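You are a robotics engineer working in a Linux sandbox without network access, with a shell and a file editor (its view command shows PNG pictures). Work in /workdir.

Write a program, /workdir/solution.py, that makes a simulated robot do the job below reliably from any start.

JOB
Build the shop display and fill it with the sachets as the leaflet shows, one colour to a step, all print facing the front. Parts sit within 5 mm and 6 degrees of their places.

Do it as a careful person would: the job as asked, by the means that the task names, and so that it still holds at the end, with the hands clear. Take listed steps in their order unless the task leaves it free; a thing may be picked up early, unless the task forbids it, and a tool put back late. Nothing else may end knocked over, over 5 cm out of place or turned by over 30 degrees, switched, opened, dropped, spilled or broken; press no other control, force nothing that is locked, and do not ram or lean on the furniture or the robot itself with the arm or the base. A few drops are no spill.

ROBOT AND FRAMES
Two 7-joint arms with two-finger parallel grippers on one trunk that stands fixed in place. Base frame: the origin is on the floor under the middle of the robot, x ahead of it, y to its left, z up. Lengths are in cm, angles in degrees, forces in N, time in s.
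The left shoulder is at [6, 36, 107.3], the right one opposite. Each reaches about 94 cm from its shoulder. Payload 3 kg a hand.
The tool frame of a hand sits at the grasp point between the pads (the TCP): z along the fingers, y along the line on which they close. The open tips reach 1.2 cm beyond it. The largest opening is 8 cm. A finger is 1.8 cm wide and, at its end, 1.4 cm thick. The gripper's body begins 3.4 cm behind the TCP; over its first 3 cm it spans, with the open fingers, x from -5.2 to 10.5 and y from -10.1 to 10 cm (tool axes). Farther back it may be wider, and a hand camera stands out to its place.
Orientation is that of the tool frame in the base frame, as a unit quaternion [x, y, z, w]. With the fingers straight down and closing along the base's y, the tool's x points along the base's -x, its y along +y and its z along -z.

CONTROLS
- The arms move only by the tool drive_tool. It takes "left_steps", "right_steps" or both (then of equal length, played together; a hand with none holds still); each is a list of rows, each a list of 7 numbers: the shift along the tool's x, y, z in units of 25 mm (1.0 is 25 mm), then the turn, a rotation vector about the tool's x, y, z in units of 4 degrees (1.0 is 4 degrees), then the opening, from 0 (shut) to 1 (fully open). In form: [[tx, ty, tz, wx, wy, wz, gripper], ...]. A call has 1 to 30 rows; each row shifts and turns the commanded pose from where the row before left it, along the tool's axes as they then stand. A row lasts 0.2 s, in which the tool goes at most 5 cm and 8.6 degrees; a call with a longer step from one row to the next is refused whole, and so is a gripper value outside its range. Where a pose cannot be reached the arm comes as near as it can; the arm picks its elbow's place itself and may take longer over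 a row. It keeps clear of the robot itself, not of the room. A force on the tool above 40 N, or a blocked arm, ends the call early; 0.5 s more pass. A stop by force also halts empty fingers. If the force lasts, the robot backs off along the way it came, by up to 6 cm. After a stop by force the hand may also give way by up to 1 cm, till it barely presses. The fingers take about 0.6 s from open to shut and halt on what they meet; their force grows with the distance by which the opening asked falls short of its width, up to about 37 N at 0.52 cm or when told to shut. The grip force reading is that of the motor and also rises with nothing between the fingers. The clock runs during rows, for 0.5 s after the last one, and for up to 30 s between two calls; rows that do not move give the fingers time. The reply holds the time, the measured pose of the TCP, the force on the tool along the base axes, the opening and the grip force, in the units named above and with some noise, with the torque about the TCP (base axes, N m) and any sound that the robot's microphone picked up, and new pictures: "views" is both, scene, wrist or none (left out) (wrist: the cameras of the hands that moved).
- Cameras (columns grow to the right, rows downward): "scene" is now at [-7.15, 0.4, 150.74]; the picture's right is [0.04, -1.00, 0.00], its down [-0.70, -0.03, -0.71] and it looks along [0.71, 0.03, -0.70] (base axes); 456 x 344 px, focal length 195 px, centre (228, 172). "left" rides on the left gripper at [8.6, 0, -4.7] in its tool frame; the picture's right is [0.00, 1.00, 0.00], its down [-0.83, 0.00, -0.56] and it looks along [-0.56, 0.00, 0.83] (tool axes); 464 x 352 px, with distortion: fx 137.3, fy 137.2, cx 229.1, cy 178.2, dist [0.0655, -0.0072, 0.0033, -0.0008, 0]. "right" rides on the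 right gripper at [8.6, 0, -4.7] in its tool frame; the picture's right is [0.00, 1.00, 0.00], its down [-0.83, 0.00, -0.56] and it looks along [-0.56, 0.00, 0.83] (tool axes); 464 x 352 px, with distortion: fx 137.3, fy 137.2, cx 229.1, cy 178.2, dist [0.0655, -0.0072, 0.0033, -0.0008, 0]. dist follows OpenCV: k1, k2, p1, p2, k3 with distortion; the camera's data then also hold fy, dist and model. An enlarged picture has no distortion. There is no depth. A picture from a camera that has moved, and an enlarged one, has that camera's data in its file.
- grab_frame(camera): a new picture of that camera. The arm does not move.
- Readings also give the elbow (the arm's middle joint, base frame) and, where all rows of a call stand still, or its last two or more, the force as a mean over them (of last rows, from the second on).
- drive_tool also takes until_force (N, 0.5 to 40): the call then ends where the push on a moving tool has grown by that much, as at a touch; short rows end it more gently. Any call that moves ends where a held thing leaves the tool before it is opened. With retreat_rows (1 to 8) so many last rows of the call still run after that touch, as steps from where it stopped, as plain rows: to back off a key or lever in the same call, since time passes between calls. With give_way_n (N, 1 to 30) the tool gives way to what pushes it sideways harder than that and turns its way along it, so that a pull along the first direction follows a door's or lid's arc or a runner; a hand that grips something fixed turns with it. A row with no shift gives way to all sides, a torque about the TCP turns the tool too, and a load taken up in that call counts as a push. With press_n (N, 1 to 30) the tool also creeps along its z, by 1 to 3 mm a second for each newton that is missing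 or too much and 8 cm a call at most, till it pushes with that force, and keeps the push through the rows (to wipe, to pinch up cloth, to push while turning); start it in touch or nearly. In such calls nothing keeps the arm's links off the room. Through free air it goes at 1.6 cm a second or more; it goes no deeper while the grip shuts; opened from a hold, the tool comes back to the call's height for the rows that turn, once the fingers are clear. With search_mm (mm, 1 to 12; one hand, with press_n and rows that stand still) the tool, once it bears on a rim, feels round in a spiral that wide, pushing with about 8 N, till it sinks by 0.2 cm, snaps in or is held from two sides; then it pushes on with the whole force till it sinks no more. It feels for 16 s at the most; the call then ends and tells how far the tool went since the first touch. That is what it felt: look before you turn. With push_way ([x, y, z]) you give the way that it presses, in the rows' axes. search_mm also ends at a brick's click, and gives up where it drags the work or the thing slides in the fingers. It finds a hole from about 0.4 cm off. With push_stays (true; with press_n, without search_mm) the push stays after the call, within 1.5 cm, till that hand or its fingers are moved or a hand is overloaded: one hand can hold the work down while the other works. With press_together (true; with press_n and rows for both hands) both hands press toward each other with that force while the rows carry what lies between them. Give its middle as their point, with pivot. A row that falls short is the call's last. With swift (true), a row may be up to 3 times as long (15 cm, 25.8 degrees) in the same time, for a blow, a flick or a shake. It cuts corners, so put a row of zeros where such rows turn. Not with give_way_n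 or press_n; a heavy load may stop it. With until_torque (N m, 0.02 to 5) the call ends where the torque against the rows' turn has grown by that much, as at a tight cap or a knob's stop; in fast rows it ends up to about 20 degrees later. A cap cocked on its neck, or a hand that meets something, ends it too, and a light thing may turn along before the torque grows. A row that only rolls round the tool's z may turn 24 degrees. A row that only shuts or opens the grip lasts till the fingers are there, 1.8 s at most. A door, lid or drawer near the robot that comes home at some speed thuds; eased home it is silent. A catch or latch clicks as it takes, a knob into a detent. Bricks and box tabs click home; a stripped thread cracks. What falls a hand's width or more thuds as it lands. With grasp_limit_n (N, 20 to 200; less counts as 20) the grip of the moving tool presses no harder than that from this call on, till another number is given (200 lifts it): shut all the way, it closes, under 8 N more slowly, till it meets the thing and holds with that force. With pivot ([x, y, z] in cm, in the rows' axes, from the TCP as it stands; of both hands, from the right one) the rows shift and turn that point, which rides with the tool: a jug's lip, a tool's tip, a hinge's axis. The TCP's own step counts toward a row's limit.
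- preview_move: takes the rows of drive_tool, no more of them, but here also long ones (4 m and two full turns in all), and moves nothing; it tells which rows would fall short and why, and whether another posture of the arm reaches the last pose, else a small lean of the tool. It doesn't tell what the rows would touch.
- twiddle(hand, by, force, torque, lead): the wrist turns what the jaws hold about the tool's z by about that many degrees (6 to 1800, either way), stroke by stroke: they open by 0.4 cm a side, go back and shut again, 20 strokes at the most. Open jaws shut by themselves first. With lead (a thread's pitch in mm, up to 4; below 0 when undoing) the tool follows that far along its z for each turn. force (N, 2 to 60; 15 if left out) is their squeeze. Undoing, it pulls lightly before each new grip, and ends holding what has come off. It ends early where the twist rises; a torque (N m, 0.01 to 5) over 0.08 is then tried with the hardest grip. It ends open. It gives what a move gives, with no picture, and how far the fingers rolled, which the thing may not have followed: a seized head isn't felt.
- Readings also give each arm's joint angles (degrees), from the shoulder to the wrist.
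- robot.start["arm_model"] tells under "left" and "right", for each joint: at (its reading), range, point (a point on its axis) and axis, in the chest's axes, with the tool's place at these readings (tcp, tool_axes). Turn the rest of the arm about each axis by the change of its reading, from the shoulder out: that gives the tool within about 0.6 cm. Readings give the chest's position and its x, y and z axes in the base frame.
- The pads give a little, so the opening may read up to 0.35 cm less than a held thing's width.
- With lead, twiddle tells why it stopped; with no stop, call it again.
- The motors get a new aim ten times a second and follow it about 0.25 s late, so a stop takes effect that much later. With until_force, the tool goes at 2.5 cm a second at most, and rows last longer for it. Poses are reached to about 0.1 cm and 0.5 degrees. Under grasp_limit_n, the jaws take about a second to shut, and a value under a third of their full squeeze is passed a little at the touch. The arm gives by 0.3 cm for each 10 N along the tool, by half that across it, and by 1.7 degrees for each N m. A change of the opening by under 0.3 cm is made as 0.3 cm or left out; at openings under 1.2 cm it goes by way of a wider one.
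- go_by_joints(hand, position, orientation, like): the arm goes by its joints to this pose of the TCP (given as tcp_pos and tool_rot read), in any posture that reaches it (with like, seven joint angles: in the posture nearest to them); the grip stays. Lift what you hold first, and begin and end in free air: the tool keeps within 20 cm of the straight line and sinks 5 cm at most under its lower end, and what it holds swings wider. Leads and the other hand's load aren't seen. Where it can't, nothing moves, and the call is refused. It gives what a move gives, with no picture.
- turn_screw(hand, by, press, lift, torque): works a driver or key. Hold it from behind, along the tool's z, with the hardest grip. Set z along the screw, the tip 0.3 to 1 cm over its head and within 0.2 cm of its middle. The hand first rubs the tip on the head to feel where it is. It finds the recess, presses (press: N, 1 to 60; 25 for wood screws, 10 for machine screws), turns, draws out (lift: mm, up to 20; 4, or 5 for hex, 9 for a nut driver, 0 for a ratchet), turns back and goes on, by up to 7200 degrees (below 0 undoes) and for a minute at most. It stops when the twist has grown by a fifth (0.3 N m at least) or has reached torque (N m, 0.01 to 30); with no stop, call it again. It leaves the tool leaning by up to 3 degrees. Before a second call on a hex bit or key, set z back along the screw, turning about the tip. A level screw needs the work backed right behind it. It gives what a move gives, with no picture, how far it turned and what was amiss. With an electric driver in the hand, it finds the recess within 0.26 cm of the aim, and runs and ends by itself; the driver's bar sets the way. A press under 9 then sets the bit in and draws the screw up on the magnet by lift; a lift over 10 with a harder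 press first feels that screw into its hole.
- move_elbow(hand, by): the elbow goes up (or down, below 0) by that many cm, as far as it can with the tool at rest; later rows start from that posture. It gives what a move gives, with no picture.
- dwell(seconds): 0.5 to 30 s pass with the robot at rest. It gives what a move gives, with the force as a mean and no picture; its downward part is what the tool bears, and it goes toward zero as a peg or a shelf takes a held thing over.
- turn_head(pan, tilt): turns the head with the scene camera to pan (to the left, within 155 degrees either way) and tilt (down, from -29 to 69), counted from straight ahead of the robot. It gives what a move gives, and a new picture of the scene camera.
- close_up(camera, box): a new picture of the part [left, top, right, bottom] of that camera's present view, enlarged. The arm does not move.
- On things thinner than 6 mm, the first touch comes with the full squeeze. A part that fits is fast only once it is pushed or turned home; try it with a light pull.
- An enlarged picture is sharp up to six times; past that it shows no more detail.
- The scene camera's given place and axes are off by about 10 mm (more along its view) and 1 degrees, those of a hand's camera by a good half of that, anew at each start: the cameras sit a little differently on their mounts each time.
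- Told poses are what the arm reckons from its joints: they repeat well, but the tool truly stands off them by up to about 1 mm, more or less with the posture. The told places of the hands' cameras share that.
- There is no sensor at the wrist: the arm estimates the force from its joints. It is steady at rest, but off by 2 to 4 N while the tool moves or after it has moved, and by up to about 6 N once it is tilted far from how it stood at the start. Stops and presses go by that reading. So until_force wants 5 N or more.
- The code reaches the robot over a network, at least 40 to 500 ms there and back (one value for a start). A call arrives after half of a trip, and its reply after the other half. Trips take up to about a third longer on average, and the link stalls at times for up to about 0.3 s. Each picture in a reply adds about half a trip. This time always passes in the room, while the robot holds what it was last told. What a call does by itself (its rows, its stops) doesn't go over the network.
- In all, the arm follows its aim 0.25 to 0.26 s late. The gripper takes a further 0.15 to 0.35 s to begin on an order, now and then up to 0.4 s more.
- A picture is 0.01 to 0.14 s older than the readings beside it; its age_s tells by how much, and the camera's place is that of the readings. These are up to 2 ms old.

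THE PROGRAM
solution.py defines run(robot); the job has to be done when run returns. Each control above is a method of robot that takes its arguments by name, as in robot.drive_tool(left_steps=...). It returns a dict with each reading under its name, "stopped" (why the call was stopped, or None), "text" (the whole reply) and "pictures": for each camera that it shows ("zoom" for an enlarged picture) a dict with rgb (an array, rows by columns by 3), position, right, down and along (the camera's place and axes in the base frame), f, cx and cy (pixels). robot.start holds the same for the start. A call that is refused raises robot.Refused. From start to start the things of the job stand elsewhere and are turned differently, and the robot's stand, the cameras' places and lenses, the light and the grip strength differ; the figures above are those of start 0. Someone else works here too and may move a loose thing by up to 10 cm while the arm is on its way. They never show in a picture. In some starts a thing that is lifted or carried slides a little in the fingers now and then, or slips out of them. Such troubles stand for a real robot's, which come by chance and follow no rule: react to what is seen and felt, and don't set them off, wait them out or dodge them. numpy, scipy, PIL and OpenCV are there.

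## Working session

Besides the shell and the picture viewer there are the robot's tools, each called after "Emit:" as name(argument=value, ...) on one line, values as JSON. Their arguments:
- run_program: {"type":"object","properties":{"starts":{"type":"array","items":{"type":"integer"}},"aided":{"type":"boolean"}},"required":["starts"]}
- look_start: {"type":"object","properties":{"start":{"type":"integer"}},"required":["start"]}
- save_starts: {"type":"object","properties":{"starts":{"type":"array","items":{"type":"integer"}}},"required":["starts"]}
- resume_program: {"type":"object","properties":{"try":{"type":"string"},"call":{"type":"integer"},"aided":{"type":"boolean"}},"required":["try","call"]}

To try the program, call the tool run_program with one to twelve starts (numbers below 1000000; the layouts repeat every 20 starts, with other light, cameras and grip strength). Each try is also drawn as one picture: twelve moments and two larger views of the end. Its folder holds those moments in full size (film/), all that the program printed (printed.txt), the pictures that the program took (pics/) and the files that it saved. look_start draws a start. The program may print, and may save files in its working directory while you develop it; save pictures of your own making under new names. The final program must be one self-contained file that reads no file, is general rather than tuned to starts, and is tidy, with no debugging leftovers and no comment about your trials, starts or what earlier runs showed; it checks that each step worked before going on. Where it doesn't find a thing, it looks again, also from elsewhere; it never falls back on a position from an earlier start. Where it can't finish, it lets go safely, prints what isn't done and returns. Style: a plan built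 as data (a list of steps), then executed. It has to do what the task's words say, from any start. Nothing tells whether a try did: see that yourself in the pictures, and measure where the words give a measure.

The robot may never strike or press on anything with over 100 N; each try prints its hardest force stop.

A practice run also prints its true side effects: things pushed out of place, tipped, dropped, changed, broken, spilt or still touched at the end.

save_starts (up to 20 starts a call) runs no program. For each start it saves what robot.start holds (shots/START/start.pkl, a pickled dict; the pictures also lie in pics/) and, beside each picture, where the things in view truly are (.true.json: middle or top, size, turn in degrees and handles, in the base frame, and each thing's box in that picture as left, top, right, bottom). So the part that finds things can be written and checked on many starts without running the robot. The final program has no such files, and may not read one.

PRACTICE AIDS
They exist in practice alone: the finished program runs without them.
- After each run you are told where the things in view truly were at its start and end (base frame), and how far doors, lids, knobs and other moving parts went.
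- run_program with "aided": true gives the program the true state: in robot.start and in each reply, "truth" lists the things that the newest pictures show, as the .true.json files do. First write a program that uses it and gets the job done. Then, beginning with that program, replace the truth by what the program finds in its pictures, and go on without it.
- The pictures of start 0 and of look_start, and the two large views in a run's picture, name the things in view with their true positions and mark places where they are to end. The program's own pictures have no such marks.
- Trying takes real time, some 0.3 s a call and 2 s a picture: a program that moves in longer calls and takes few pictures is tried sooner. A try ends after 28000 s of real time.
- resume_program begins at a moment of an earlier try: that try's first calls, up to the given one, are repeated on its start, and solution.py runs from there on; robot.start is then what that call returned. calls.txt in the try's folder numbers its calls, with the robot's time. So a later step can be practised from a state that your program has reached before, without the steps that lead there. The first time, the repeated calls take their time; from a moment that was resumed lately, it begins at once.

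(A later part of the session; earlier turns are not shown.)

```bash
cd /workdir && cat src/b_vision.py src/b_where.py
```

```text
# ---------------------------------------------------------------------------- seeing

# Log brightness and two log colour ratios; differences of these hardly depend on the light.
FEATURES = np.array([[0.33, 0.34, 0.33], [2.0, -2.0, 0.0], [0.0, 2.0, -2.0]], np.float32).T


def features(rgb):
    return np.log(np.asarray(rgb, np.float32) + 12) @ FEATURES


class Shot:
    """An undistorted picture, its camera's pose and the robot's own boxes at that moment."""

    def __init__(self, picture, camera, mounts, robot_parts):
        self.camera, self.mounts, self.robot_parts = camera, mounts, robot_parts
        self.rgb = np.asarray(picture["rgb"])
        self.image = cv2.GaussianBlur(features(self.rgb), (0, 0), 0.7)
        self.focal = picture["f"]
        self.middle = np.array([picture["cx"], picture["cy"]]) - 0.5
        axes = np.array([picture["right"], picture["down"], picture["along"]]).T
        self.told = shift(*picture["position"])
        self.told[:3, :3] = Rotation.from_matrix(axes).as_matrix()
        self.slack = np.eye(4)
        self.subject = None  # set where only one thing is to be fitted to this picture

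    @property
    def pose(self):
        return self.slack @ self.told @ self.mounts[self.camera]

    def project(self, points):
        local = carry(inverse(self.pose), points)
        depth = np.maximum(local[..., 2:], 1e-3)
        return local[..., :2] / depth * self.focal + self.middle, depth[..., 0]

    def rays(self, pixels):
        local = np.c_[(pixels - self.middle) / self.focal, np.ones(len(pixels))]
        return unit(local @ self.pose[:3, :3].T)

    def shows(self, pixels, rim=4):
        return ((pixels > rim) & (pixels < np.array(self.rgb.shape[1::-1]) - 1 - rim)).all(-1)

    def read(self, pixels, image=None):
        image = self.image if image is None else image
        pixels = np.clip(pixels, -1e4, 1e4).astype(np.float32)
        return cv2.remap(image, pixels, None, cv2.INTER_LINEAR, borderMode=cv2.BORDER_REPLICATE)


def cast(eye, rays, things):
    """For each ray: how far it goes, which thing it meets (-1: none) and the colour there."""
    reach = np.where(rays[:, 2] < -0.02, (TABLE - 0.15 - eye[2]) / np.minimum(rays[:, 2], -0.02), 1e3)
    met = np.full(len(rays), -1)
    colour = np.tile(np.array(COLOURS["table"], float), (len(rays), 1))
    for number, thing in enumerate(things):
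        to_centre = thing.centre - eye
        near = np.flatnonzero(to_centre @ to_centre - (rays @ to_centre) ** 2 < thing.radius ** 2)
        if not len(near):
            continue
        local = rays[near] @ thing.pose[:3, :3] + 1e-12
        planes = (thing.boxes - carry(inverse(thing.pose), eye))[None] / local[:, None, None]
        entries = np.minimum(planes[:, :, 0], planes[:, :, 1])
        enter, leave = entries.max(2), np.maximum(planes[:, :, 0], planes[:, :, 1]).min(2)
        enter[(enter > leave) | (enter < 0)] = np.inf
        rows, first = np.arange(len(near)), enter.argmin(1)
        face = entries[rows, first].argmax(1)
        upward = -np.sign(local[rows, face]) * thing.pose[2, face]
        shaded = thing.colours[first] * (0.68 + 0.32 * upward)[:, None]
        closer = enter[rows, first] < reach[near]
        hit = near[closer]
        reach[hit], met[hit], colour[hit] = enter[rows, first][closer], number, shaded[closer]
    return reach, met, colour


class Edges:
    """The edge samples of a thing that a shot should show, with the colour step expected at each."""

    def __init__(self, shot, thing, scene):
        self.shot, self.thing = shot, thing
        eye = shot.pose[:3, 3]
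        points = carry(thing.pose, thing.points)
        pixels, depth = shot.project(points)
        along = shot.project(points + 0.01 * thing.pose[:3, thing.axes].T)[0] - pixels
        scale = shot.focal / depth
        keep = np.flatnonzero(shot.shows(pixels) & (np.linalg.norm(along, axis=1) > 0.002 * scale))
        points, pixels, along, scale = points[keep], pixels[keep], unit(along[keep]), scale[keep]
        across = along @ [[0, 1], [-1, 0]]
        things = [thing] + [t for t in scene if t is not thing and t.pose is not None] + shot.robot_parts
        probes = np.concatenate([pixels + side * across for side in (-1.5, 1.5, -0.02, 0.02)])
        reach, met, colour = (v.reshape(4, len(keep), *v.shape[1:])
                              for v in cast(eye, shot.rays(probes), things))
        tint = features(colour)
        step = tint[1] - tint[0]
        size = np.linalg.norm(step, axis=1)
        distance = np.linalg.norm(points - eye, axis=1)
        own = ((met[2:] == 0) & (np.abs(reach[2:] - distance) < 0.12)).any(0)
        clear = ((met == 0) | (reach > distance - 0.6)).all(0)
        if thing.kind == "rail":  # from close by, the dark of a pocket is narrower than its mouth
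            clear &= (distance > 14) | (colour[:2].sum(2) > sum(COLOURS["slot"])).all(0)
        keep_too = own & clear & (size > 0.2) & (np.linalg.norm(tint[3] - tint[2], axis=1) > 0.6 * size)
        self.points, self.pixels, self.along, self.across, self.scale, self.step, self.size = (
            v[keep_too] for v in (points, pixels, along, across, scale, step, size))
        self.axes = thing.axes[keep][keep_too]
        in_shadow = ((met[2:] != 0) & (reach[2:] < distance + 0.4)).any(0)[keep_too]
        self.weight = np.clip(self.size / 0.9, 0.3, 1.0) * np.where(in_shadow, 0.3, 1.0)

    def __len__(self):
        return len(self.points)

    def likeness(self, steps):
        """How well colour steps (samples by places by features) match the expected ones."""
        along = np.einsum("npk,nk->np", steps, unit(self.step).astype(np.float32))
        agree = along / (np.sqrt(np.einsum("npk,npk->np", steps, steps)) + 1e-6)
        return np.maximum(along, 0) * agree ** 2 / np.clip(self.size, 0.5, 1.6)[:, None]

    def scan(self, reach):
        """Rates the picture across each sample, up to reach cm either way."""
        self.half = int(np.clip(reach * np.percentile(self.scale, 80), 5, 90))
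        offsets = np.arange(-self.half - 1, self.half + 2)
        line = self.pixels[:, None] + offsets[None, :, None] * self.across[:, None]
        spread = np.clip(0.08 * self.scale, 0.7, 2.5)[:, None, None] * self.along[:, None]
        values = sum(self.shot.read(line + k * spread) for k in (-1, 0, 1)) / 3
        self.profile = self.likeness(values[:, 2:] - values[:, :-2]) * self.shot.shows(line[:, 1:-1], 1)
        before, here, after = self.profile[:, :-2], self.profile[:, 1:-1], self.profile[:, 2:]
        peak = (here >= before) & (here > after) & (here > 0.08)
        self.strength = np.where(peak, np.tanh(here / 0.35), 0)
        self.offsets = offsets[2:-2] + peak * 0.5 * (after - before) / (2 * here - before - after + 1e-6)

    def nearest(self, expected, width):
        """The offset and strength of the best peak near the expected offset of each sample."""
        rating = self.strength ** 2 * np.exp(-0.5 * ((self.offsets - expected[:, None]) / width[:, None]) ** 2)
        rows, best = np.arange(len(self)), rating.argmax(1)
        return self.offsets[rows, best], self.strength[rows, best]

    def slope(self, frame):
        """Pixels across each edge for a shift (cm) and turn (degrees) of the thing in a frame."""
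        pose = self.shot.pose
        lean = ((self.pixels - self.shot.middle) * self.across).sum(1) / self.shot.focal
        push = self.scale[:, None] * np.c_[self.across, -lean] @ pose[:3, :3].T
        twist = np.radians(np.cross(self.points - frame[:3, 3], push))
        return np.c_[push @ frame[:3, :3], twist @ frame[:3, :3]]


class Play:
    """How far some things may be off together: three shifts and three turns in a frame."""

    def __init__(self, things, spread, frame=None):
        self.things, self.spread = things, np.array(spread, float)
        self.frame = things[0].pose if frame is None else frame

    def slope(self, edges):
        return edges.slope(self.frame) if edges.thing in self.things else None

    def apply(self, move):
        for thing in self.things:
            thing.pose = self.frame @ move @ inverse(self.frame) @ thing.pose


class MountPlay:
    """How far a camera may sit off its told place on its mount."""

    def __init__(self, mounts, camera, spread):
        self.mounts, self.camera, self.spread = mounts, camera, np.array(spread, float)

    def slope(self, edges):
        return -edges.slope(edges.shot.pose) if edges.shot.camera == self.camera else None

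    def apply(self, move):
        self.mounts[self.camera] = self.mounts[self.camera] @ move


class ShotPlay:
    """How far the pose told with some pictures, all from one place, may be off."""

    def __init__(self, shots, spread):
        self.shots, self.spread = shots, np.array(spread, float)

    def slope(self, edges):
        return -edges.slope(edges.shot.pose) if edges.shot in self.shots else None

    def apply(self, move):
        for shot in self.shots:
            shot.slack = shot.pose @ move @ inverse(shot.pose) @ shot.slack


def scanned_edges(shots, things, scene, reach):
    found = [Edges(shot, thing, scene) for shot in shots for thing in things if shot.subject in (None, thing)]
    found = [edges for edges in found if len(edges)]
    for edges in found:
        edges.scan(reach)
    return found


def nudge(play, amount):
    amount = amount * play.spread
    play.apply(shift(*amount[:3]) @ turn(*amount[3:]))


def seek(shots, play, scene, reach):
    """Moves things to the best of many poses within their play, so that a fit can take over."""
    found = scanned_edges(shots, play.things, scene, reach)
    random = np.random.default_rng(0)
    slopes = [(play.slope(edges) * play.spread).astype(np.float32) for edges in found]
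    best = np.zeros((1, 6))
    for count, width, blur in ((2500, 1.0, 0.09), (1200, 0.25, 0.05), (800, 0.08, 0.025)):
        tries = np.r_[best, best[random.integers(len(best), size=count)] + width * random.normal(size=(count, 6))]
        rating = -0.3 * (tries ** 2 * (play.spread > 0)).sum(1)
        for edges, slope in zip(found, slopes):
            pixels = max(1.0, blur * edges.half)
            smooth = maximum_filter1d(np.tanh(edges.profile / 0.35), 2 * int(pixels / 2) + 1, axis=1)
            smooth = np.pad(gaussian_filter1d(smooth, pixels, axis=1), ((0, 0), (1, 1)))
            index = np.clip(slope @ tries.T.astype(np.float32) + edges.half + 1.5, 0, 2 * edges.half + 2)
            rating += edges.weight @ np.take_along_axis(smooth, index.astype(int), 1)
        best = tries[np.argsort(-rating)[:25]]
    nudge(play, best[0])


def fit(shots, things, plays, scene, widths=(0.2, 0.08)):
    """Least squares on the edges of things, within the given plays, looking ever more narrowly."""
    total = np.zeros(6 * len(plays))
    for width in widths:
        found = scanned_edges(shots, things, scene, 3 * width)
        slopes = [np.zeros((len(edges), len(total))) for edges in found]
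        for (edges, slope), (k, play) in itertools.product(zip(found, slopes), enumerate(plays)):
            part = play.slope(edges)
            if part is not None:
                slope[:, 6 * k:6 * k + 6] = part * play.spread
        change = np.zeros(len(total))
        for narrow in (1.0, 1.0, 0.8, 0.6, 0.5, 0.5):
            normal, right = np.eye(len(total)), -total.copy()
            for edges, slope in zip(found, slopes):
                expected, window = slope @ change, np.maximum(narrow * width * edges.scale, 1.0)
                offset, strength = edges.nearest(expected, 1.5 * window)
                noise = 0.7 + 0.05 * edges.scale
                weight = edges.weight * strength / (1 + ((offset - expected) / window) ** 2) ** 2 / noise ** 2
                normal += slope.T @ (weight[:, None] * slope)
                right += slope.T @ (weight * offset)
            change = np.linalg.solve(normal, right)
        total += change
        for k, play in enumerate(plays):
            nudge(play, change[6 * k:6 * k + 6])


def tally(shots, thing, scene):
    """How much of a thing's edges the pictures show and how much they should, for each direction."""
    seen, expected = np.zeros(3), np.zeros(3)
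    for edges in scanned_edges(shots, [thing], scene, 0.3):
        window = 0.8 + 0.07 * edges.scale
        offset, strength = edges.nearest(np.zeros(len(edges)), window)
        there = (np.abs(offset) < 1.3 * window) * np.minimum(strength / 0.45, 1)
        seen += np.bincount(edges.axes, edges.weight * there, 3)
        expected += np.bincount(edges.axes, edges.weight, 3)
    return seen, expected


def support(shots, thing, scene):
    """The share of a thing's expected edges that the pictures show, with each direction counting."""
    seen, expected = tally(shots, thing, scene)
    if expected.sum() < 5:
        return 0.0
    say = np.minimum(expected, 12)
    return float(say @ (seen / (expected + 1e-9)) / say.sum())


def evidence(shots, thing, scene):
    """The edges that the pictures show of a thing, less those that they fail to show."""
    seen, expected = tally(shots, thing, scene)
    return float(seen.sum() - 0.8 * (expected - seen).sum())


def sweep(shot, thing, scene, lies, area, pitch, count=1):
    """The best poses of a thing over an area ((x0, x1), (y0, y1)), for each way it may lie."""
    grid = np.stack(np.meshgrid(*(np.arange(a, b + pitch, pitch) for a, b in area), [0.0]), -1).reshape(-1, 3)
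    middle, before = grid.mean(0), thing.pose
    camera = inverse(shot.pose)
    moves = ((grid - middle) @ camera[:3, :3].T).astype(np.float32)
    scale = shot.focal / shot.project(middle + (0, 0, TABLE))[1]
    image = cv2.GaussianBlur(shot.image, (0, 0), max(0.3 * pitch * scale, 0.5))
    ratings = np.zeros((len(lies), len(grid)))
    for rating, lie in zip(ratings, lies):
        thing.pose = shift(*middle) @ lie
        edges = Edges(shot, thing, scene)
        if len(edges) < 8:
            continue
        side = (0.7 * pitch * edges.scale[:, None] * edges.across)[:, None].astype(np.float32)
        for first in range(0, len(grid), 4000):
            local = carry(camera, edges.points).astype(np.float32)[:, None] + moves[first:first + 4000]
            pixels = local[..., :2] * (shot.focal / np.maximum(local[..., 2:], 1)) + shot.middle.astype(np.float32)
            match = edges.likeness(shot.read(pixels + side, image) - shot.read(pixels - side, image))
            rating[first:first + 4000] = edges.weight @ np.tanh(match / 0.5) / edges.weight.sum()
    thing.pose = before
    poses = []
    for _ in range(count):
        lie, place = np.unravel_index(ratings.argmax(), ratings.shape)
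        poses.append(shift(*grid[place]) @ lies[lie])
        ratings[:, np.linalg.norm(grid - grid[place], axis=1) < 2.5] = -1
    return poses


def edge_cloud(shots, centre, radius=24.0):
    """Points in space where several pictures agree on an edge."""
    images = [cv2.GaussianBlur(shot.image, (0, 0), 0.8) for shot in shots]
    lines = [cv2.Canny(np.clip(image * (70, 30, 30) + (-150, 110, 110), 0, 255).astype(np.uint8), 16, 36, L2gradient=True)
             for image in images]
    nearness = [np.exp(-0.5 * cv2.distanceTransform(255 - line, cv2.DIST_L2, 3) ** 2) for line in lines]
    heights, cloud = np.arange(TABLE - 0.3, TABLE + 24, 0.12), []
    for shot, image, line in zip(shots, images, lines):
        pixels = np.argwhere(line)[::2, ::-1].astype(float)
        eye, rays = shot.pose[:3, 3], shot.rays(pixels)
        free = cast(eye, rays, shot.robot_parts)[1] < 0
        pixels, rays = pixels[free], rays[free]
        points = (eye + rays[:, None] * ((heights - eye[2]) / rays[:, 2:])[..., None]).astype(np.float32)
        bright = shot.read(pixels[:, None], cv2.dilate(image, np.ones((5, 5))))
        votes = []
        for other, other_image, near in zip(shots, images, nearness):
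            if other is not shot:
                there = other.project(points)[0]
                unlike = ((other.read(there, cv2.dilate(other_image, np.ones((5, 5)))) - bright) ** 2).sum(2)
                votes.append(other.read(there, near) * other.shows(there) / (1 + unlike / 0.25))
        rating = np.sort(votes, axis=0)[-4:].mean(0)
        best = rating.argmax(1)
        second = np.where(np.abs(heights - heights[best, None]) > 0.8, rating, 0).max(1)
        sure = (rating.max(1) > 0.55) & (rating.max(1) > second + 0.08)
        cloud.append(points[np.arange(len(best)), best][sure])
    cloud = np.concatenate(cloud)
    cloud = cloud[np.linalg.norm((cloud - centre)[:, :2], axis=1) < radius]
    cloud = cloud[KDTree(cloud).query(cloud, [5])[0][:, 0] < 0.35]
    return cloud[np.unique(np.round(cloud / 0.3), axis=0, return_index=True)[1]]


def unexplained(cloud, scene):
    """The points that lie neither on a known part nor on an edge of a known carrier."""
    for thing in scene:
        if thing.pose is not None and len(cloud):
            beyond = np.abs(carry(inverse(thing.pose), cloud)[:, None] - thing.boxes.mean(1)) - np.ptp(thing.boxes, axis=1) / 2
            on_it = (beyond < 0.4).all(2)
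            if thing.kind in CARRIERS:
                on_it &= (beyond > -0.4).sum(2) > 1
            cloud = cloud[~on_it.any(1)]
    return cloud


def poses_in_cloud(cloud, thing, count=14):
    """Likely poses of a thing among points: one of its long edges along a line of them, a face toward more."""
    if len(cloud) < 10:
        return []
    cell, random, tree = 0.15, np.random.default_rng(0), KDTree(cloud)
    grid = np.stack(np.meshgrid(*(np.arange(a - 1, b + 1, cell) for a, b in zip(thing.low, thing.high)), indexing="ij"), -1)
    credit = np.zeros(grid.shape[:3], np.float32)
    for limits in thing.boxes:
        beyond = np.sort(np.abs(grid - limits.mean(0)) - np.ptp(limits, axis=0) / 2)
        credit = np.maximum(credit, np.exp(-(np.maximum(beyond, 0) ** 2).sum(3) / 0.1)
                            * (0.3 + 0.7 * np.exp(-np.minimum(beyond[..., 1], 0) ** 2 / 0.1)))
    placings = []
    for rotation in Rotation.create_group("O").as_rotvec(degrees=True):
        corners = carry(turn(*rotation), thing.corners)
        low, high = corners.min(0), corners.max(0)
        if high[0] - low[0] > 4 and high[1] - low[1] > 2:
            placings += [shift(-x, -low[1], -high[2]) @ turn(*rotation) for x in np.arange(low[0], high[0], 0.45)]
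    to_cells = (np.diag([1 / cell] * 3 + [1]) @ shift(*1 + cell / 2 - thing.low) @ inverse(placings))[:, :3].astype(np.float32)
    rated = []
    for first, second in cloud[random.integers(len(cloud), size=(2500, 2))]:
        near = cloud[tree.query_ball_point(first, 1.3)]
        if len(near) < 6 or np.linalg.norm(second - first) > 2 * thing.radius:
            continue
        for reach in (1.3, 3.0, 8.0):
            origin = near.mean(0)
            along = np.linalg.eigh(np.cov(near.T))[1][:, 2]
            on_line = (np.linalg.norm(np.cross(cloud - origin, along), axis=1) < 0.3) & (np.abs((cloud - origin) @ along) < 2.5 * reach)
            near = cloud[on_line] if on_line.sum() > 5 else near
        up = np.cross(along, second - origin)
        if np.linalg.norm(up) < 1 or len(near) < 8:
            continue
        frame = shift(*origin)
        frame[:3, :3] = np.c_[along, np.cross(unit(up), along), unit(up)] * ((1, 1, 1) if up[2] > 0 else (-1, 1, -1))
        local = carry(inverse(frame), cloud)
        local = local[(local[:, 1] > -0.6) & (np.abs(local[:, 2] + 1.2) < 1.8) & (np.abs(local[:, :2]) < 2 * thing.radius).all(1)]
        cells = (to_cells[:, :, :3] @ local.T.astype(np.float32) + to_cells[:, :, 3:]).astype(int)
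        rating = credit.ravel()[np.ravel_multi_index(tuple(cells.transpose(1, 0, 2)), credit.shape, mode="clip")].sum(1)
        rated.append((rating.max(), frame @ placings[rating.argmax()]))
    poses = []
    for _, pose in sorted(rated, key=lambda each: -each[0]):
        corners = carry(pose, list(itertools.product(*zip(thing.low, thing.high))))
        if carry(pose, thing.corners)[:, 2].min() > TABLE - 1.2 and all(other.query(corners)[0].max() > 1.2 for _, other in poses):
            poses.append((pose, KDTree(corners)))
        if len(poses) == count:
            break
    return [pose for pose, _ in poses]
```

```bash
cd /workdir && cat src/c_robot.py src/d_grips.py
```

```text
# ---------------------------------------------------------------------------- the robot

DOWN = turn(y=180)  # fingers down, closing along y, the camera on the near side
OPEN = 8.0
TIP = 1.25


class Trouble(Exception):
    """A step did not work out and has to be tried anew."""


class Lost(Trouble):
    """A part is no longer where it was thought to be."""

    def __init__(self, part, how):
        super().__init__(f"the {part} {how}")
        self.part = part


def hand_boxes(opening, margin=0.0):
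    half = opening / 2
    boxes = [box(2.3, 10.1, (-5.5, -3.4), "robot"), box(3.15, 10.4, (-12.0, -5.5), "robot"),
             box((-5.2, -2.5), 2.6, (-10.5, -4.8), "robot"), box((3.0, 7.5), 0.8, (-10.5, -6.2), "robot"),
             box((7.2, 10.8), 1.6, (-7.5, -3.8), "robot"), box(5.0, 5.0, (-27.0, -10.5), "robot")]
    for side in (1, -1):
        boxes += [box(0.9, (side * half, side * (half + 1.45)), (-0.9, TIP), "robot"),
                  box(1.0, (side * (half + 0.6), side * (half + 2.0)), (-2.1, -0.9), "robot"),
                  box(1.05, (side * (half + 0.6), side * (half + 2.6)), (-3.4, -2.1), "robot")]
    return [(limits + [[-margin], [margin]], colour) for limits, colour in boxes]


def hand_at(pose, opening, margin=0.0):
    """The hand as a thing; with a margin, as what it may hide from a camera."""
    return Thing("obstacle", pose, boxes=hand_boxes(opening, margin))


def fingertips(pose, opening):
    """The sharp edges of the rubber pads, as the hand's own camera sees them."""
    half = opening / 2
    tips = Thing("fingertips", pose, boxes=[
        box(0.86, (side * (half + inner), side * (half + outer)), (back, 1.06), colour) for side in (1, -1)
        for inner, outer, back, colour in ((0.25, 1.0, -0.5, "pad"), (1.0, 1.4, -1.5, "robot"))])
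    keep = (np.abs(np.abs(tips.points[:, 1]) - half - 0.7) < 0.35) & (tips.points[:, 2] > -0.55)
    tips.points, tips.axes = np.repeat(tips.points[keep], 3, axis=0), np.repeat(tips.axes[keep], 3)
    return tips


def limb(start, end, radius):
    along = unit(end - start)
    pose = frame_at(start, unit(np.cross(along, (0.01, 0.02, 1))), along)
    return Thing("obstacle", pose, boxes=[box(radius, radius, (-radius, np.linalg.norm(end - start)), "robot")])


def lean_of(pose):
    """The angle of a tool's fingers from straight down."""
    return np.degrees(np.arccos(np.clip(-pose[2, 2], -1, 1)))


class Arm:
    """One arm: its readings, its commanded pose, and moves given as poses in the base frame."""

    def __init__(self, robot, name):
        self.robot, self.name = robot, name
        self.side = 1 if name == "left" else -1
        start = robot.start
        self.shoulder = np.add(start["chest position"], start["arm_model"][name]["point"][0])
        self.held = self.in_hand = None
        self.read(start)
        self.aim, self.opening = self.pose, OPEN
        picture = start["pictures"][name]
        self.camera = inverse(self.pose) @ Shot(picture, name, {}, []).told

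    def read(self, reply):
        pose = shift(*reply[f"{self.name}_tcp_pos"])
        pose[:3, :3] = Rotation.from_quat(reply[f"{self.name}_tool_rot"]).as_matrix()
        self.stands_at(pose)
        self.width = reply[f"{self.name}_width"]
        self.force = np.array(reply[f"{self.name}_wrist_force"])
        self.joints = np.array(reply[f"{self.name}_joint angles"])
        self.elbow = np.array(reply[f"{self.name}_elbow"])

    def stands_at(self, pose):
        self.pose = pose
        if self.held:
            self.held.pose = pose @ self.in_hand

    def outline(self):
        wrist = carry(self.pose, (0, 0, -20.7))
        return [hand_at(self.pose, self.width, 0.25), limb(self.shoulder, self.elbow, 8), limb(self.elbow, wrist, 8)]

    def bearing(self, pose):
        x, y, _ = carry(pose, (0, 0, -20.7)) - self.shoulder
        return np.degrees(np.arctan2(y, x))

    def split(self, pose):
        """A tool pose as its lean and its yaw, the yaw counted the way the last joint can go."""
        upright = pose @ DOWN
        middle = self.bearing(pose) - 45 * self.side
        yaw = (yaw_of(upright) - middle + 180) % 360 - 180 + middle
        return turn_of(upright @ turn(z=-yaw)), yaw

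    def stretch(self, pose):
        """The distance from the shoulder to the wrist that a tool pose takes; 71.9 is the most."""
        x, y, z = carry(inverse(pose), self.shoulder)
        return np.hypot(np.hypot(x, y) - 8.8, z + 20.7)

    def strain(self, pose):
        """How near a tool pose is to the limits of the arm; from 1 on it is taken as out of reach."""
        bearing, lean = self.bearing(pose), lean_of(pose)
        twist = abs(self.split(pose)[1] - bearing + 45 * self.side)
        inward = -(turn(z=-bearing) @ pose)[0, 2]
        return max(abs(self.stretch(pose) - 47.5) / 23, (twist + 0.5 * lean) / 155, lean / 105, inward / 0.85)

    def drawn_in(self, pose, stretch=68.0):
        """The nearest pose with the same orientation that the arm reaches with ease."""
        while self.stretch(pose) > stretch:
            pose = shift(*carry(turn(z=self.bearing(pose)), (-0.5, 0, 0))) @ pose
        while self.stretch(pose) < 24:
            pose = shift(0.5) @ pose
        return pose

    def between(self, start, end, step, angle=8.0):
        """Poses from start (left out) to end, at most a step and an angle apart."""
        (lean0, yaw0), (lean1, yaw1) = self.split(start), self.split(end)
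        way = end[:3, 3] - start[:3, 3]
        turning = abs(yaw1 - yaw0) + np.linalg.norm(lean1 - lean0)
        count = int(np.ceil(max(np.linalg.norm(way) / step, turning / angle, 1)))
        return [shift(*start[:3, 3] + part * way) @ turn(*lean0 + part * (lean1 - lean0))
                @ turn(z=yaw0 + part * (yaw1 - yaw0)) @ DOWN for part in np.arange(1, count + 1) / count]

    def path(self, poses, step, angle=8.0):
        return [pose for start, end in zip([self.aim] + poses, poses) for pose in self.between(start, end, step, angle)]

    def rows(self, poses):
        moves = [inverse(start) @ end for start, end in zip([self.aim] + poses, poses)]
        return [[*map(float, move[:3, 3] / 2.5), *map(float, turn_of(move) / 4), float(self.opening / OPEN)]
                for move in moves]

    def can_follow(self, poses):
        reply = self.robot.preview_move(**{f"{self.name}_steps": self.rows(self.path(poses, 20, 30))[:30]})
        dlog("preview", {k: v for k, v in reply.items() if k not in ("text", "truth", "pictures", "stopped")})  #D
        return not reply.get(f"{self.name} hand would fall short")

    def move(self, *poses, step=3.0, angle=8.0, **options):
        """Drives through poses in straight lines. Returns whether it got to the end unstopped."""
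        path = self.path(list(poses), step, angle)
        for first in range(0, len(path), 30):
            part = path[first:first + 30]
            reply = self.robot.drive_tool(**{f"{self.name}_steps": self.rows(part)}, **options)
            self.read(reply)
            dmove(self, part[-1], reply, options)  #D
            self.aim = self.pose if reply["stopped"] else part[-1]
            if self.held and (self.width < 0.1 or "left the tool" in (reply["stopped"] or "")):
                part, self.held = self.held, None
                raise Lost(part, "slipped out of the fingers")
            if reply["stopped"]:
                return False
        return True

    def glide(self, *poses, step=3.0):
        """Moves through free air, and makes sure that the tool has arrived."""
        for _ in range(3):
            if not self.move(*poses, poses[-1], step=step):
                raise Trouble(f"the {self.name} hand met something on its way")
            distance, angle = gap(self.pose, self.aim)
            if distance < 0.25 and angle < 1.0:
                self.aim = shift(*0.3 * (self.pose[:3, 3] - self.aim[:3, 3])) @ self.aim
                return
            self.aim, poses = self.pose, poses[-1:]
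        if distance > 0.6 or angle > 2.5:
            raise Trouble(f"the {self.name} hand does not reach its place")

    def set_opening(self, opening, **options):
        self.opening = opening
        self.move(self.aim, self.aim, **options)

    def unwind(self):
        """Brings the elbow back over the shoulder if the first joints have wound up."""
        facing = -self.side * self.bearing(self.pose)
        if abs(self.joints[0] - facing) < 80 and abs(self.joints[2]) < 90:
            return
        like = [facing, 10, 0, float(self.joints[3]), 0, 55, float(self.joints[6])]
        try:
            self.read(self.robot.go_by_joints(hand=self.name, position=self.pose[:3, 3].tolist(), like=like,
                                              orientation=Rotation.from_matrix(self.pose[:3, :3]).as_quat().tolist()))
            self.aim = self.pose
            dlog("unwound", self.name, self.joints)  #D
        except self.robot.Refused as refusal:
            print(f"The {self.name} arm keeps its posture: {refusal}")


class Cameras:
    """Takes enlarged pictures of given places, and keeps what is known of the cameras' mounts."""

    def __init__(self, robot, arms):
        self.robot, self.arms = robot, arms
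        self.mounts = {name: np.eye(4) for name in ("scene", "left", "right")}
        self.lenses = dict(robot.start["pictures"])

    def turn_head(self, pan, tilt):
        self.lenses["scene"] = self.robot.turn_head(pan=pan, tilt=tilt)["pictures"]["scene"]

    def shoot(self, camera, points, margin=2.0):
        """A picture that holds the points with a margin round them, as far as the camera sees them."""
        lens, arm = self.lenses[camera], self.arms.get(camera)
        pose = arm.pose @ arm.camera if arm else Shot(lens, camera, self.mounts, []).pose
        points = (np.reshape(points, (-1, 1, 3)) + margin * np.r_[np.eye(3), -np.eye(3)]).reshape(-1, 3)
        local = carry(inverse(pose), points)
        local = np.c_[np.clip(local[:, :2] / np.maximum(local[:, 2:], 0.5), (-1.4, -1.1), (1.4, 1.1)), np.ones(len(local))]
        matrix = np.array([[lens["f"], 0, lens["cx"]], [0, lens.get("fy", lens["f"]), lens["cy"]], [0, 0, 1]])
        pixels = cv2.projectPoints(local, np.zeros(3), np.zeros(3), matrix, np.array(lens.get("dist", np.zeros(5))))[0][:, 0]
        full = np.array(lens["rgb"].shape[1::-1])
        half = full * np.clip((np.ptp(pixels, axis=0) / full).max(), 1 / 6, 0.8) / 2
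        middle = np.clip((pixels.min(0) + pixels.max(0)) / 2, half, full - half)
        picture = self.robot.close_up(camera=camera, box=[int(v) for v in np.r_[middle - half, middle + half]])
        shot = Shot(picture["pictures"]["zoom"], camera, self.mounts, [])
        if arm:
            arm.stands_at(shot.told @ inverse(arm.camera))
        shot.robot_parts = [part for each in self.arms.values() for part in each.outline()]
        dshot(shot, picture)  #D
        return shot


# ---------------------------------------------------------------------------- grips

THICKNESS = {"side": 0.6, "sachet": 0.3, "header": 0.4, "tag": 0.4}
IN_HAND = np.array([0.25, 0, 0.25, 0, 2.5, 0])  # the play of a part between the pads
SACHET_GRIP = shift(z=10.0) @ turn(z=90) @ DOWN


class Pinch:
    """A way to close the fingers on a part; the frame is in the part's, in the middle of what the pads cover."""

    def __init__(self, frame, depth, width, cost):
        self.frame, self.depth, self.width, self.cost = frame, depth, width, cost
        self.tool = self.skewed(0)

    def skewed(self, skew):
        """The tool's pose where the fingers meet a plate askew, to square it as they shut."""
        return self.frame @ turn(x=skew) @ shift(z=self.depth / 2 * np.cos(np.radians(skew)) - TIP)

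    def span(self, skew):
        return self.depth * abs(np.sin(np.radians(skew))) + self.width / np.cos(np.radians(skew))


class Grip:
    """A planned grip: the tool's poses on the way in, and the part's pose in the hand afterward."""

    def __init__(self, arm, way_in, opening, widths, in_hand, way_out=None):
        self.arm, self.way_in, self.opening = arm, way_in, opening
        self.widths, self.in_hand, self.way_out = widths, in_hand, way_out


def rim_of(part):
    """Where fingers may reach round a part: a point, the way in, the closing axis and the width there."""
    x, y, z = np.eye(3)
    both = (1, -1)
    if part.kind == "rail":
        places = list(itertools.product(np.arange(-7.5, 7.6, 1.5), both))
        return ([((0, along, 1.4 + 1.4 * s), -s * z, x, 2.2) for along, s in places]
                + [((1.1 * s, along, 1.4), -s * x, z, 2.8) for along, s in places]
                + [((0, 9.4 * s, 1.4), -s * y, axis, width) for s in both for axis, width in ((x, 2.2), (z, 2.8))])
    if part.kind == "side":
        teeth = [(notch - SIDE_X - 1.0, floor + 1.8) for notch, floor in STEPS]
        return ([((along, 0, 0), z, y, 0.6) for along in range(-8, 9, 2)]
                + [((9, 0, up), -x, y, 0.6) for up in range(1, 12, 2)]
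                + [((-9, 0, 1.2), x, y, 0.6), ((7.5, 0, 12.8), -z, y, 0.6)]
                + [((along - 0.5, 0, top - 0.9), -z, y, 0.6) for along, top in teeth[1:]]
                + [((along, 0.3 * s, top / 2), -s * y, z, top) for along, top in teeth[:3] for s in both])
    (_, half, height), width = part.high, THICKNESS[part.kind]
    across, ups = np.linspace(1 - half, half - 1, 2 * int(half / 2) + 1), np.linspace(1, height - 1, int(height / 2) + 1)
    rim = ([((0, along, height * (1 + s) / 2), -s * z, x, width) for along in across for s in both]
           + [((0, half * s, up), -s * y, x, width) for up in ups for s in both])
    if part.kind == "tag":
        rim += [((0.2 * s, along, 2.1), -s * x, z, 4.2) for along in (-2, 2) for s in both]
        rim += [((0, 0, 4.2), -z, y, 7.0)]
    return rim


def pinches_of(part):
    """All the ways to pinch a part, the steadiest first."""
    pinches = []
    for point, inward, axis, width in rim_of(part):
        extent = abs((part.high - part.low) @ inward)
        for depth, slant, sign in itertools.product((2.0, 1.35, 0.9) if extent > 2 else (extent - 0.1,),
                                                    (0, 20, -20, 40, -40, 60, -60) if extent > 2 else (0,), (1, -1)):
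            frame = frame_at(point + depth / 2 * inward, sign * axis, inward) @ turn(y=slant)
            lever = np.linalg.norm(np.cross(frame[:3, 3] - part.middle, frame[:3, 2]))
            pinches.append(Pinch(frame, depth, width, lever / 10 + abs(slant) / 80 + (2 - depth) ** 2 / 2))
    return sorted(pinches, key=lambda pinch: pinch.cost)


def hands_apart(first, first_width, second, second_width):
    """Whether two hands can hold a part at once, and each of them come and go."""
    return all(clearance(hand_at(first @ shift(z=-a), min(first_width + 2, OPEN)),
                         hand_at(second @ shift(z=-b), min(second_width + 2, OPEN))) > 0.7
               for a, b in ((0, 0), (4, 0), (0, 4)))


def way_into_slot(kind, wiggle):
    """Poses of a part, from its goal, that lead into the slot: one corner, then the other, each feeling to and fro."""
    half = {"side": 9.0, "rail": 9.4, "sachet": 4.1, "header": 9.8, "tag": 3.5}[kind]
    frame = turn(z=90) if kind == "side" else np.eye(4)
    per_cm = np.degrees(1 / (2 * half))

    def corners(along, down, raised, first=0.0, second=0.0):
        return (frame @ shift(first, along - half, DEPTH[kind] - down) @ turn(z=(first - second) * per_cm)
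                @ turn(x=raised * per_cm) @ shift(0, half) @ inverse(frame))

    feel = [wiggle, -wiggle] if wiggle else []
    return ([corners(0.25, -0.3, 0.7), corners(0.25, 0.15, 0.7)]
            + [corners(0.25, 0.2, 0.7, first=each) for each in feel]
            + [corners(0.25, 0.4, 0.7), corners(-0.1, 0.4, 0.7), corners(-0.12 - wiggle / 2, 0.45, 0.3)]
            + [corners(-0.12 - wiggle / 2, 0.45, 0.2, second=each) for each in feel]
            + [corners(-0.12, 0.45, 0), corners(0, 0.7, 0)])
```

```bash
cd /workdir && cat src/e_bench.py src/f_finder.py
```

```text
# ---------------------------------------------------------------------------- the workplace


class Workplace:
    """What is known of the things on the table, and how the hands get about among them."""

    def __init__(self, robot):
        self.robot = robot
        self.arms = self.left, self.right = Arm(robot, "left"), Arm(robot, "right")
        self.cameras = Cameras(robot, {arm.name: arm for arm in self.arms})
        self.carriers = self.base, self.rack, self.tray = [Thing(kind) for kind in CARRIERS]
        self.header = Thing("header")
        self.sides = [Thing("side") for _ in RACK_SIDES]
        self.rails = [Thing("rail") for _ in STEPS]
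        self.sachets = [Thing("sachet", colour="kraft") for _ in RACK]
        self.tags = [Thing("tag", colour=colour) for colour in ("white", "black")]
        self.parts = self.sides + self.rails + self.sachets + [self.header] + self.tags
        self.scene = self.carriers + self.parts
        places = zip(self.sides + self.sachets + [self.header], RACK_SIDES + RACK + [RACK_HEADER])
        self.holders = {part: (self.rack, shift(x, y, FLOOR)) for part, (x, y) in places}
        self.holders.update({tag: (self.tray, shift(x, y, FLOOR)) for tag, (x, y) in zip(self.tags, TRAY_TAGS)})
        self.seats = dict(self.holders)  # the parts that sit in a slot: their carrier and place on it
        self.built = {}  # the part at each place of the display
        self.lost = {}  # the last known pose of each part that has to be searched for
        self.homes = {}  # where each carrier stood before it was slid
        self.keep_out = []
        djob(self)  #D

    def other(self, arm):
        return self.right if arm is self.left else self.left

    def group(self, carrier):
        """A carrier with the parts that sit in it."""
        return [carrier] + [part for part, (where, _) in self.seats.items() if where is carrier]

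    def goal(self, place):
        """The pose that a part is to have, going by where the parts that carry it stand."""
        kind, *where = place
        if kind == "side":
            return self.base.pose @ shift(SIDE_X, where[0] * SIDE_Y, FLOOR)
        if kind == "tag":
            return self.base.pose @ shift(TAG_X, where[0] * TAG_Y, FLOOR)
        on_base = inverse(self.base.pose)
        if kind == "sachet":
            x, y, _ = carry(on_base @ self.built["rail", where[0]].pose, (0, 0, 2.8))
            return self.base.pose @ shift(x, y + where[1] * POCKET_Y, 2 * FLOOR + STEPS[where[0]][1])
        x, z = STEPS[where[0]] if kind == "rail" else (HEADER_X, HEADER_Z)
        mouths = [carry(on_base @ self.built["side", s].pose, (x - SIDE_X, 0, z + DEPTH[kind])) for s in (1, -1)]
        x, y, _ = np.mean(mouths, axis=0)
        return self.base.pose @ shift(x, y, FLOOR + z)

    def path_room(self, arm, poses, opening=None):
        """The least clearance of the hand and its load over some tool poses."""
        other = self.other(arm)
        others = [t for t in self.scene if t is not arm.held] + self.keep_out + [hand_at(other.pose, other.width)]
        hand = hand_at(arm.pose, max(arm.width, arm.opening) if opening is None else opening)
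        least = np.inf
        for pose in poses:
            hand.pose = pose
            least = min(least, room(hand, others))
            if arm.held:
                arm.held.pose = pose @ arm.in_hand
                least = min(least, room(arm.held, others))
            if least < 0:
                break
        arm.stands_at(arm.pose)
        return least

    def route(self, arm, target):
        """Up as far as the things in between need, across, and down to the target."""
        lowest = max(arm.aim[2, 3], target[2, 3])
        for height in np.arange(lowest, max(lowest + 1, TABLE + 50), 1.5):
            over = [arm.drawn_in(shift(z=height - pose[2, 3]) @ pose, 71.3) for pose in (arm.aim, target)]
            if self.path_room(arm, over[:1] + arm.between(*over, 2.0, 10.0)) > 1.5:
                break
        return over + [target]

    def travel(self, arm, target):
        arm.glide(*self.route(arm, target), step=2.5 if arm.held else 3.0)

    def hover(self, arm, target):
        """Goes to a pose in free air, or as near to it as reach and room allow."""
        for rise in range(30):
            pose = arm.drawn_in(shift(z=rise) @ target)
            if self.path_room(arm, [pose]) > 2:
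                break
        if gap(arm.pose, pose)[0] > 1.5 or gap(arm.pose, pose)[1] > 5:
            self.travel(arm, pose)

    def park(self, arm):
        self.hover(arm, shift(52, 62 * arm.side, 104) @ DOWN)
        arm.unwind()

    def view(self, arm, target, yaw, slant, distance, lean=0.0):
        """Sets a free hand's camera so that it sees a point from a distance, slanting from straight above."""
        eye = carry(shift(*target) @ turn(z=yaw) @ turn(y=-slant), (0, 0, distance))
        tool = turn(z=yaw) @ turn(y=-lean) @ DOWN
        arm.opening = OPEN
        self.hover(arm, shift(*eye - (tool @ arm.camera)[:3, 3]) @ tool)

    def watch(self, arm):
        """Sets a free hand's camera beside the display, to watch what the other hand brings."""
        self.view(arm, carry(self.base.pose, (0, 0, 9)), -52 * arm.side, 60, 38, 20)


# ---------------------------------------------------------------------------- finding things


class Finder(Workplace):
    """Finds the things at the start, and again whenever one of them is not where it was."""

    def overview(self):
        return self.cameras.shoot("scene", [(x, y, TABLE) for x in (42, 100) for y in (-58, 62)])

    def find_carrier(self, carrier, shot):
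        """Finds the base, the rack or the tray, with what it carries, in a wide picture."""
        parts = self.group(carrier)[1:]
        boxes = boxes_of(carrier.kind, None)[:1 if carrier is self.rack else None]
        boxes += [(limits + self.seats[part][1][:3, 3], colour) for part in parts
                  if part is self.header or carrier is self.base for limits, colour in boxes_of(part.kind, part.colour)]
        lies = [shift(z=TABLE) @ turn(z=yaw) for yaw in range(-16, 17, 4)]
        whole = Thing(carrier.kind, boxes=boxes)
        x, y, _ = sweep(shot, whole, [], lies, ((45, 95), (-50, 55)), 1.0)[0][:3, 3]
        carrier.pose = sweep(shot, whole, [], lies, (around(x, 3), around(y, 3)), 0.5)[0]
        for part in parts:
            part.pose = carrier.pose @ self.seats[part][1]
        self.refit([shot], carrier, 1.0)

    def refit(self, shots, carrier, reach=0.0):
        """Fits a carrier and its parts anew. Returns how well the pictures bear that out."""
        group = self.group(carrier)
        if reach:
            seek(shots, Play(group, 0.6 * reach * FLAT), self.scene, 2 * reach)
        plays = [Play(group, 0.4 * FLAT)] + [Play([part], SEATED[part.kind]) for part in group[1:]]
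        fit(shots, group, plays, self.scene, (0.35, 0.15, 0.08))
        return support(shots, carrier, self.scene)

    def follow(self, shots, carrier):
        """Fits a carrier ever more widely round its known place, and keeps the best. Returns whether it is there."""
        group, results = self.group(carrier), []
        before = [thing.pose for thing in group]
        for reach in (0.0, 1.0, 3.0):
            results.append((self.refit(shots, carrier, reach), [thing.pose for thing in group]))
            for thing, pose in zip(group, before):
                thing.pose = pose
            if results[-1][0] > 0.72:
                break
        rating, poses = max(results, key=lambda result: result[0])
        dlog("follow", carrier, [round(r, 2) for r, _ in results], ps(inverse(before[0]) @ poses[0]), dtruth(carrier))  #D
        if rating > 0.55:
            for thing, pose in zip(group, poses):
                thing.pose = pose
        return rating > 0.55

    def locate(self, arm, carrier):
        """Makes sure of where a carrier stands; if it is not there, searches the table for it."""
        for attempt in range(4):
            self.view(arm, carrier.centre, yaw_of(carrier.pose) - 15 * attempt * arm.side, 35, 36, 10)
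            found = self.follow([self.cameras.shoot(arm.name, outline(*self.group(carrier)), 3)], carrier)
            dsnap("locate")  #D
            if found:
                return
            for each in self.arms:
                self.park(each)
            self.find_carrier(carrier, self.overview())
        raise Trouble(f"the {carrier} is not to be found")

    def survey(self):
        """Finds the three carriers with the head's camera."""
        for arm in self.arms:
            self.park(arm)
        self.cameras.turn_head(0, 45)
        wide, shots = self.overview(), []
        for carrier in self.carriers:
            self.find_carrier(carrier, wide)
            shots.append(self.cameras.shoot("scene", outline(*self.group(carrier)), 3))
            self.refit(shots[-1:], carrier, 1.0)
        plays = [Play(self.group(carrier), 4 * FLAT) for carrier in self.carriers]
        plays.append(MountPlay(self.cameras.mounts, "scene", (1.2, 1.2, 2.5, 1.2, 1.2, 1.2)))
        fit(shots, [*self.carriers, self.header, *self.sides], plays, self.scene, (0.8, 0.4, 0.2, 0.1))
        leaflet = Thing("obstacle", shift(*self.tray.pose[:3, 3]), boxes=[box((19, 30), 28, (0, 26), "white")])
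        self.keep_out = [leaflet]
        dlog("survey", ps(self.cameras.mounts["scene"]), [(ps(c.pose), round(support(shots, c, self.scene), 2)) for c in self.carriers])  #D
        dsnap("survey")  #D

    def calibrate(self, hand):
        """Looks at the base from several sides, to learn how a hand's camera sits on its mount."""
        arm, shots, plays = self.cameras.arms[hand], [], []
        self.park(self.other(arm))
        self.cameras.mounts[hand] = np.eye(4)
        mount = MountPlay(self.cameras.mounts, hand, [0.6] * 3 + [0.7] * 3)
        for yaw, slant, distance, lean in ((-20, 35, 34, 10), (40, 30, 32, 0), (100, 30, 32, 0), (52, 55, 42, 25)):
            self.view(arm, carry(self.base.pose, (-2, 0, 2)), -yaw * arm.side, slant, distance, lean)
            shots.append(self.cameras.shoot(hand, outline(self.base), 1.0 if shots else 3.0))
            shots[-1].subject = self.base
            plays.append(ShotPlay(shots[-1:], [0.06] * 3 + [0.08] * 3))
            if len(shots) == 1 and arm is self.left:
                seek(shots, Play([self.base], (1.5, 1.5, 0.3, 0, 0, 2)), self.scene, 4)
                self.base.pose[2, 3] = TABLE
            fit(shots, [self.base], [Play([self.base], FLAT), mount], self.scene, (0.8, 0.4, 0.2, 0.08))
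        close = self.cameras.shoot(hand, outline(fingertips(arm.pose, OPEN)), 0.7)
        close.subject, close.robot_parts = fingertips(arm.pose, OPEN), []
        plays += [Play([self.base], FLAT), mount]
        fit(shots + [close], [self.base, close.subject], plays, self.scene, (0.3, 0.15, 0.08, 0.05))
        dlog("calib", arm.name, ps(self.cameras.mounts[arm.name]), ps(self.base.pose), [round(support([s], self.base, self.scene), 2) for s in shots], support([close], close.subject, []), dtruth(self.base))  #D
        dsnap("calib")  #D
        if min(support([shot], self.base, self.scene) for shot in shots) < 0.5:
            self.park(arm)
            self.find_carrier(self.base, self.overview())
            raise Trouble(f"the {hand} camera does not show the base where it was expected")

    def calibrate_head(self):
        """Sets the head camera's mount by the base, and moves what it has found along with it."""
        self.park(self.left)
        shot = self.cameras.shoot("scene", outline(self.base), 5)
        known = self.base.pose
        seek([shot], Play([self.base], 1.5 * FLAT), self.scene, 4)
        fit([shot], [self.base], [Play([self.base], FLAT)], self.scene)
        correction = known @ inverse(self.base.pose)
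        self.cameras.mounts["scene"] = inverse(shot.told) @ correction @ shot.pose
        for thing in self.scene + self.keep_out:
            if thing.pose is not None:
                thing.pose = correction @ thing.pose

    def colour_at(self, shots, part, points):
        """The colour that the pictures show at some points of a part."""
        things = [part] + [t for t in self.scene if t is not part and t.pose is not None]
        values = []
        for shot in shots:
            pixels = shot.project(carry(part.pose, points))[0]
            free = shot.shows(pixels) & (cast(shot.pose[:3, 3], shot.rays(pixels), things + shot.robot_parts)[1] == 0)
            values += list(shot.read(pixels[None])[0][free])
        if len(values) < 10:
            raise Trouble(f"the colour of a {part.kind} is hidden")
        return np.median(values, axis=0)

    def sort_colours(self, shots, parts, points, names):
        """Gives each of some parts the one of the named colours that suits it best."""
        seen = np.array([self.colour_at(shots, part, points) for part in parts])
        wanted = features([COLOURS[name] for name in names])
        costs = (((seen - seen.mean(0))[:, None] - (wanted - wanted.mean(0))) ** 2).sum(2)
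        for part, number in zip(parts, linear_sum_assignment(costs)[1]):
            part.dress(names[number])

    def read_rack(self):
        """Finds the rack precisely, and the colour of each sachet."""
        shots = []
        self.locate(self.right, self.rack)
        for y, slant in ((4, 42), (-12, 32)):
            self.view(self.right, carry(self.rack.pose, (0, y, 10)), yaw_of(self.rack.pose), slant, 30, 5)
            shots.append(self.cameras.shoot("right", outline(*self.group(self.rack)), 1.5))
        if not self.follow(shots, self.rack):
            raise Trouble("the rack is not where it was")
        band = [(-0.06, y, z) for y in np.linspace(-3.8, 3.8, 15) for z in (8.2, 8.5, 9.0, 9.9)]
        self.sort_colours(shots, self.sachets, band, STEP_COLOURS * 2)
        self.refit(shots, self.rack)
        dlog("rack", ps(self.rack.pose), [s.colour for s in self.sachets], [round(support(shots, p, self.scene), 2) for p in self.group(self.rack)])  #D
        dsnap("rack")  #D

    def read_tray(self):
        """Finds the tray precisely, the rails on it and which tag is which."""
        shots = []
        self.locate(self.left, self.tray)
        for y in (9, -7):
            self.view(self.left, carry(self.tray.pose, (0, y, 2)), yaw_of(self.tray.pose), 25, 34)
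            area = carry(self.tray.pose, list(itertools.product((-22, 16), (-16, 20), [1])))
            shots.append(self.cameras.shoot("left", area))
        if not self.follow(shots, self.tray):
            raise Trouble("the tray is not where it was")
        face = [(-0.2, y, z) for y in np.linspace(-3, 3, 13) for z in (3.3, 3.6, 3.9)]
        self.sort_colours(shots, self.tags, face, ("white", "black"))
        x, y, _ = self.tray.pose[:3, 3]
        lies = [shift(z=TABLE + FLOOR) @ turn(z=yaw_of(self.tray.pose) + 90 + yaw) for yaw in range(-21, 22, 3)]
        poses = sweep(shots[0], self.rails[0], self.scene, lies, (around(x + 2, 6), around(y, 14)), 0.4, len(self.rails))
        for rail, pose in zip(self.rails, poses):
            rail.pose = pose
        for rail in self.rails:
            seek(shots, Play([rail], (0.2, 0.5, 0, 0, 0, 1.5)), self.scene, 1.2)
        fit(shots, self.rails, [Play([rail], 0.4 * FLAT) for rail in self.rails], self.scene)
        dlog("tray", ps(self.tray.pose), [t.colour for t in self.tags], [round(support(shots, p, self.scene), 2) for p in self.rails + self.tags])  #D
        dsnap("tray")  #D
        for rail in [rail for rail in self.rails if support(shots, rail, self.scene) < 0.65]:
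            self.lost[rail], rail.pose = self.tray.pose, None

    def ring(self, arm, centre, height):
        """Pictures of a place on the table from all round above it."""
        arm.opening, shots = OPEN, []
        tool = turn(y=-8) @ DOWN
        for x, y in ((-20, -9), (-10, -14), (-3, -5), (-3, 5), (-10, 14), (-20, 9), (-12, 0)):
            self.hover(arm, shift(*centre + (x, y, height) - (tool @ arm.camera)[:3, 3]) @ tool)
            shots.append(self.cameras.shoot(arm.name, [centre + (0, 0, 4)], 18))
        return shots

    def settle(self, shots, part, pose):
        """Fits a loose part from a first guess. Returns the evidence for it and its pose."""
        part.pose = pose
        fit(shots[::2], [part], [Play([part], (1, 1, 1, 6, 6, 6), pose @ shift(*part.middle))], self.scene, (0.5, 0.25, 0.1))
        twins = [t for t in self.parts if t is not part and t.pose is not None and t.kind == part.kind]
        if any(np.linalg.norm(twin.centre - part.centre) < 0.6 for twin in twins):
            return -np.inf, part.pose
        return evidence(shots, part, self.scene), part.pose

    def search(self, part):
        """Searches for a part round its last known place, in whatever way it may lie."""
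        last = self.lost[part]
        x, y, z = carry(last, part.middle)
        for ahead, aside, height in ((0, 0, 34), (0, 0, 42), (-16, 0, 36), (0, 20, 36), (0, -20, 36), (16, 0, 36)):
            centre = np.array([x + ahead, y + aside, TABLE])
            arm = self.left if centre[1] > 3 else self.right
            self.park(self.other(arm))
            shots = self.ring(arm, centre, max(height, min(z + part.radius - TABLE + 6, 42)))
            for carrier in self.carriers:
                if np.linalg.norm(carrier.centre - centre) < 26:
                    self.follow(shots[::3], carrier)
            guesses = poses_in_cloud(unexplained(edge_cloud(shots, centre), self.scene), part) + [last]
            if part in self.holders:
                guesses.append(self.holders[part][0].pose @ self.holders[part][1])
            _, pose = max((self.settle(shots, part, guess) for guess in guesses), key=lambda each: each[0])
            rating, part.pose = max((self.settle(shots, part, pose @ flip) for flip in part.flips()), key=lambda each: each[0])
            dlog("search", part, rating, support(shots, part, self.scene), ps(part.pose), dtruth(part))  #D
            dsnap("ring", part=self.scene.index(part), centre=centre)  #D
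            if rating > 45 and support(shots, part, self.scene) > 0.62:
                del self.lost[part]
                if part in self.holders and self.sits_at(part, self.holders[part][0].pose @ self.holders[part][1]):
                    self.seats[part] = self.holders[part]
                return
            part.pose = None
        raise Trouble(f"the {part} is not to be found")

    @staticmethod
    def sits_at(part, seat):
        """Whether a part is home in a slot; a rail may be so either way round."""
        if part.kind == "rail" and part.pose[:3, 0] @ seat[:3, 0] < 0:
            part.pose = part.pose @ turn(z=180)
        distance, angle = gap(part.pose, seat, (0, 0, 1))
        return distance < 0.4 and angle < (11 if part.kind in ("sachet", "side") else 6) and abs(
            part.pose[2, 0 if part.kind == "side" else 1]) < 0.03
```

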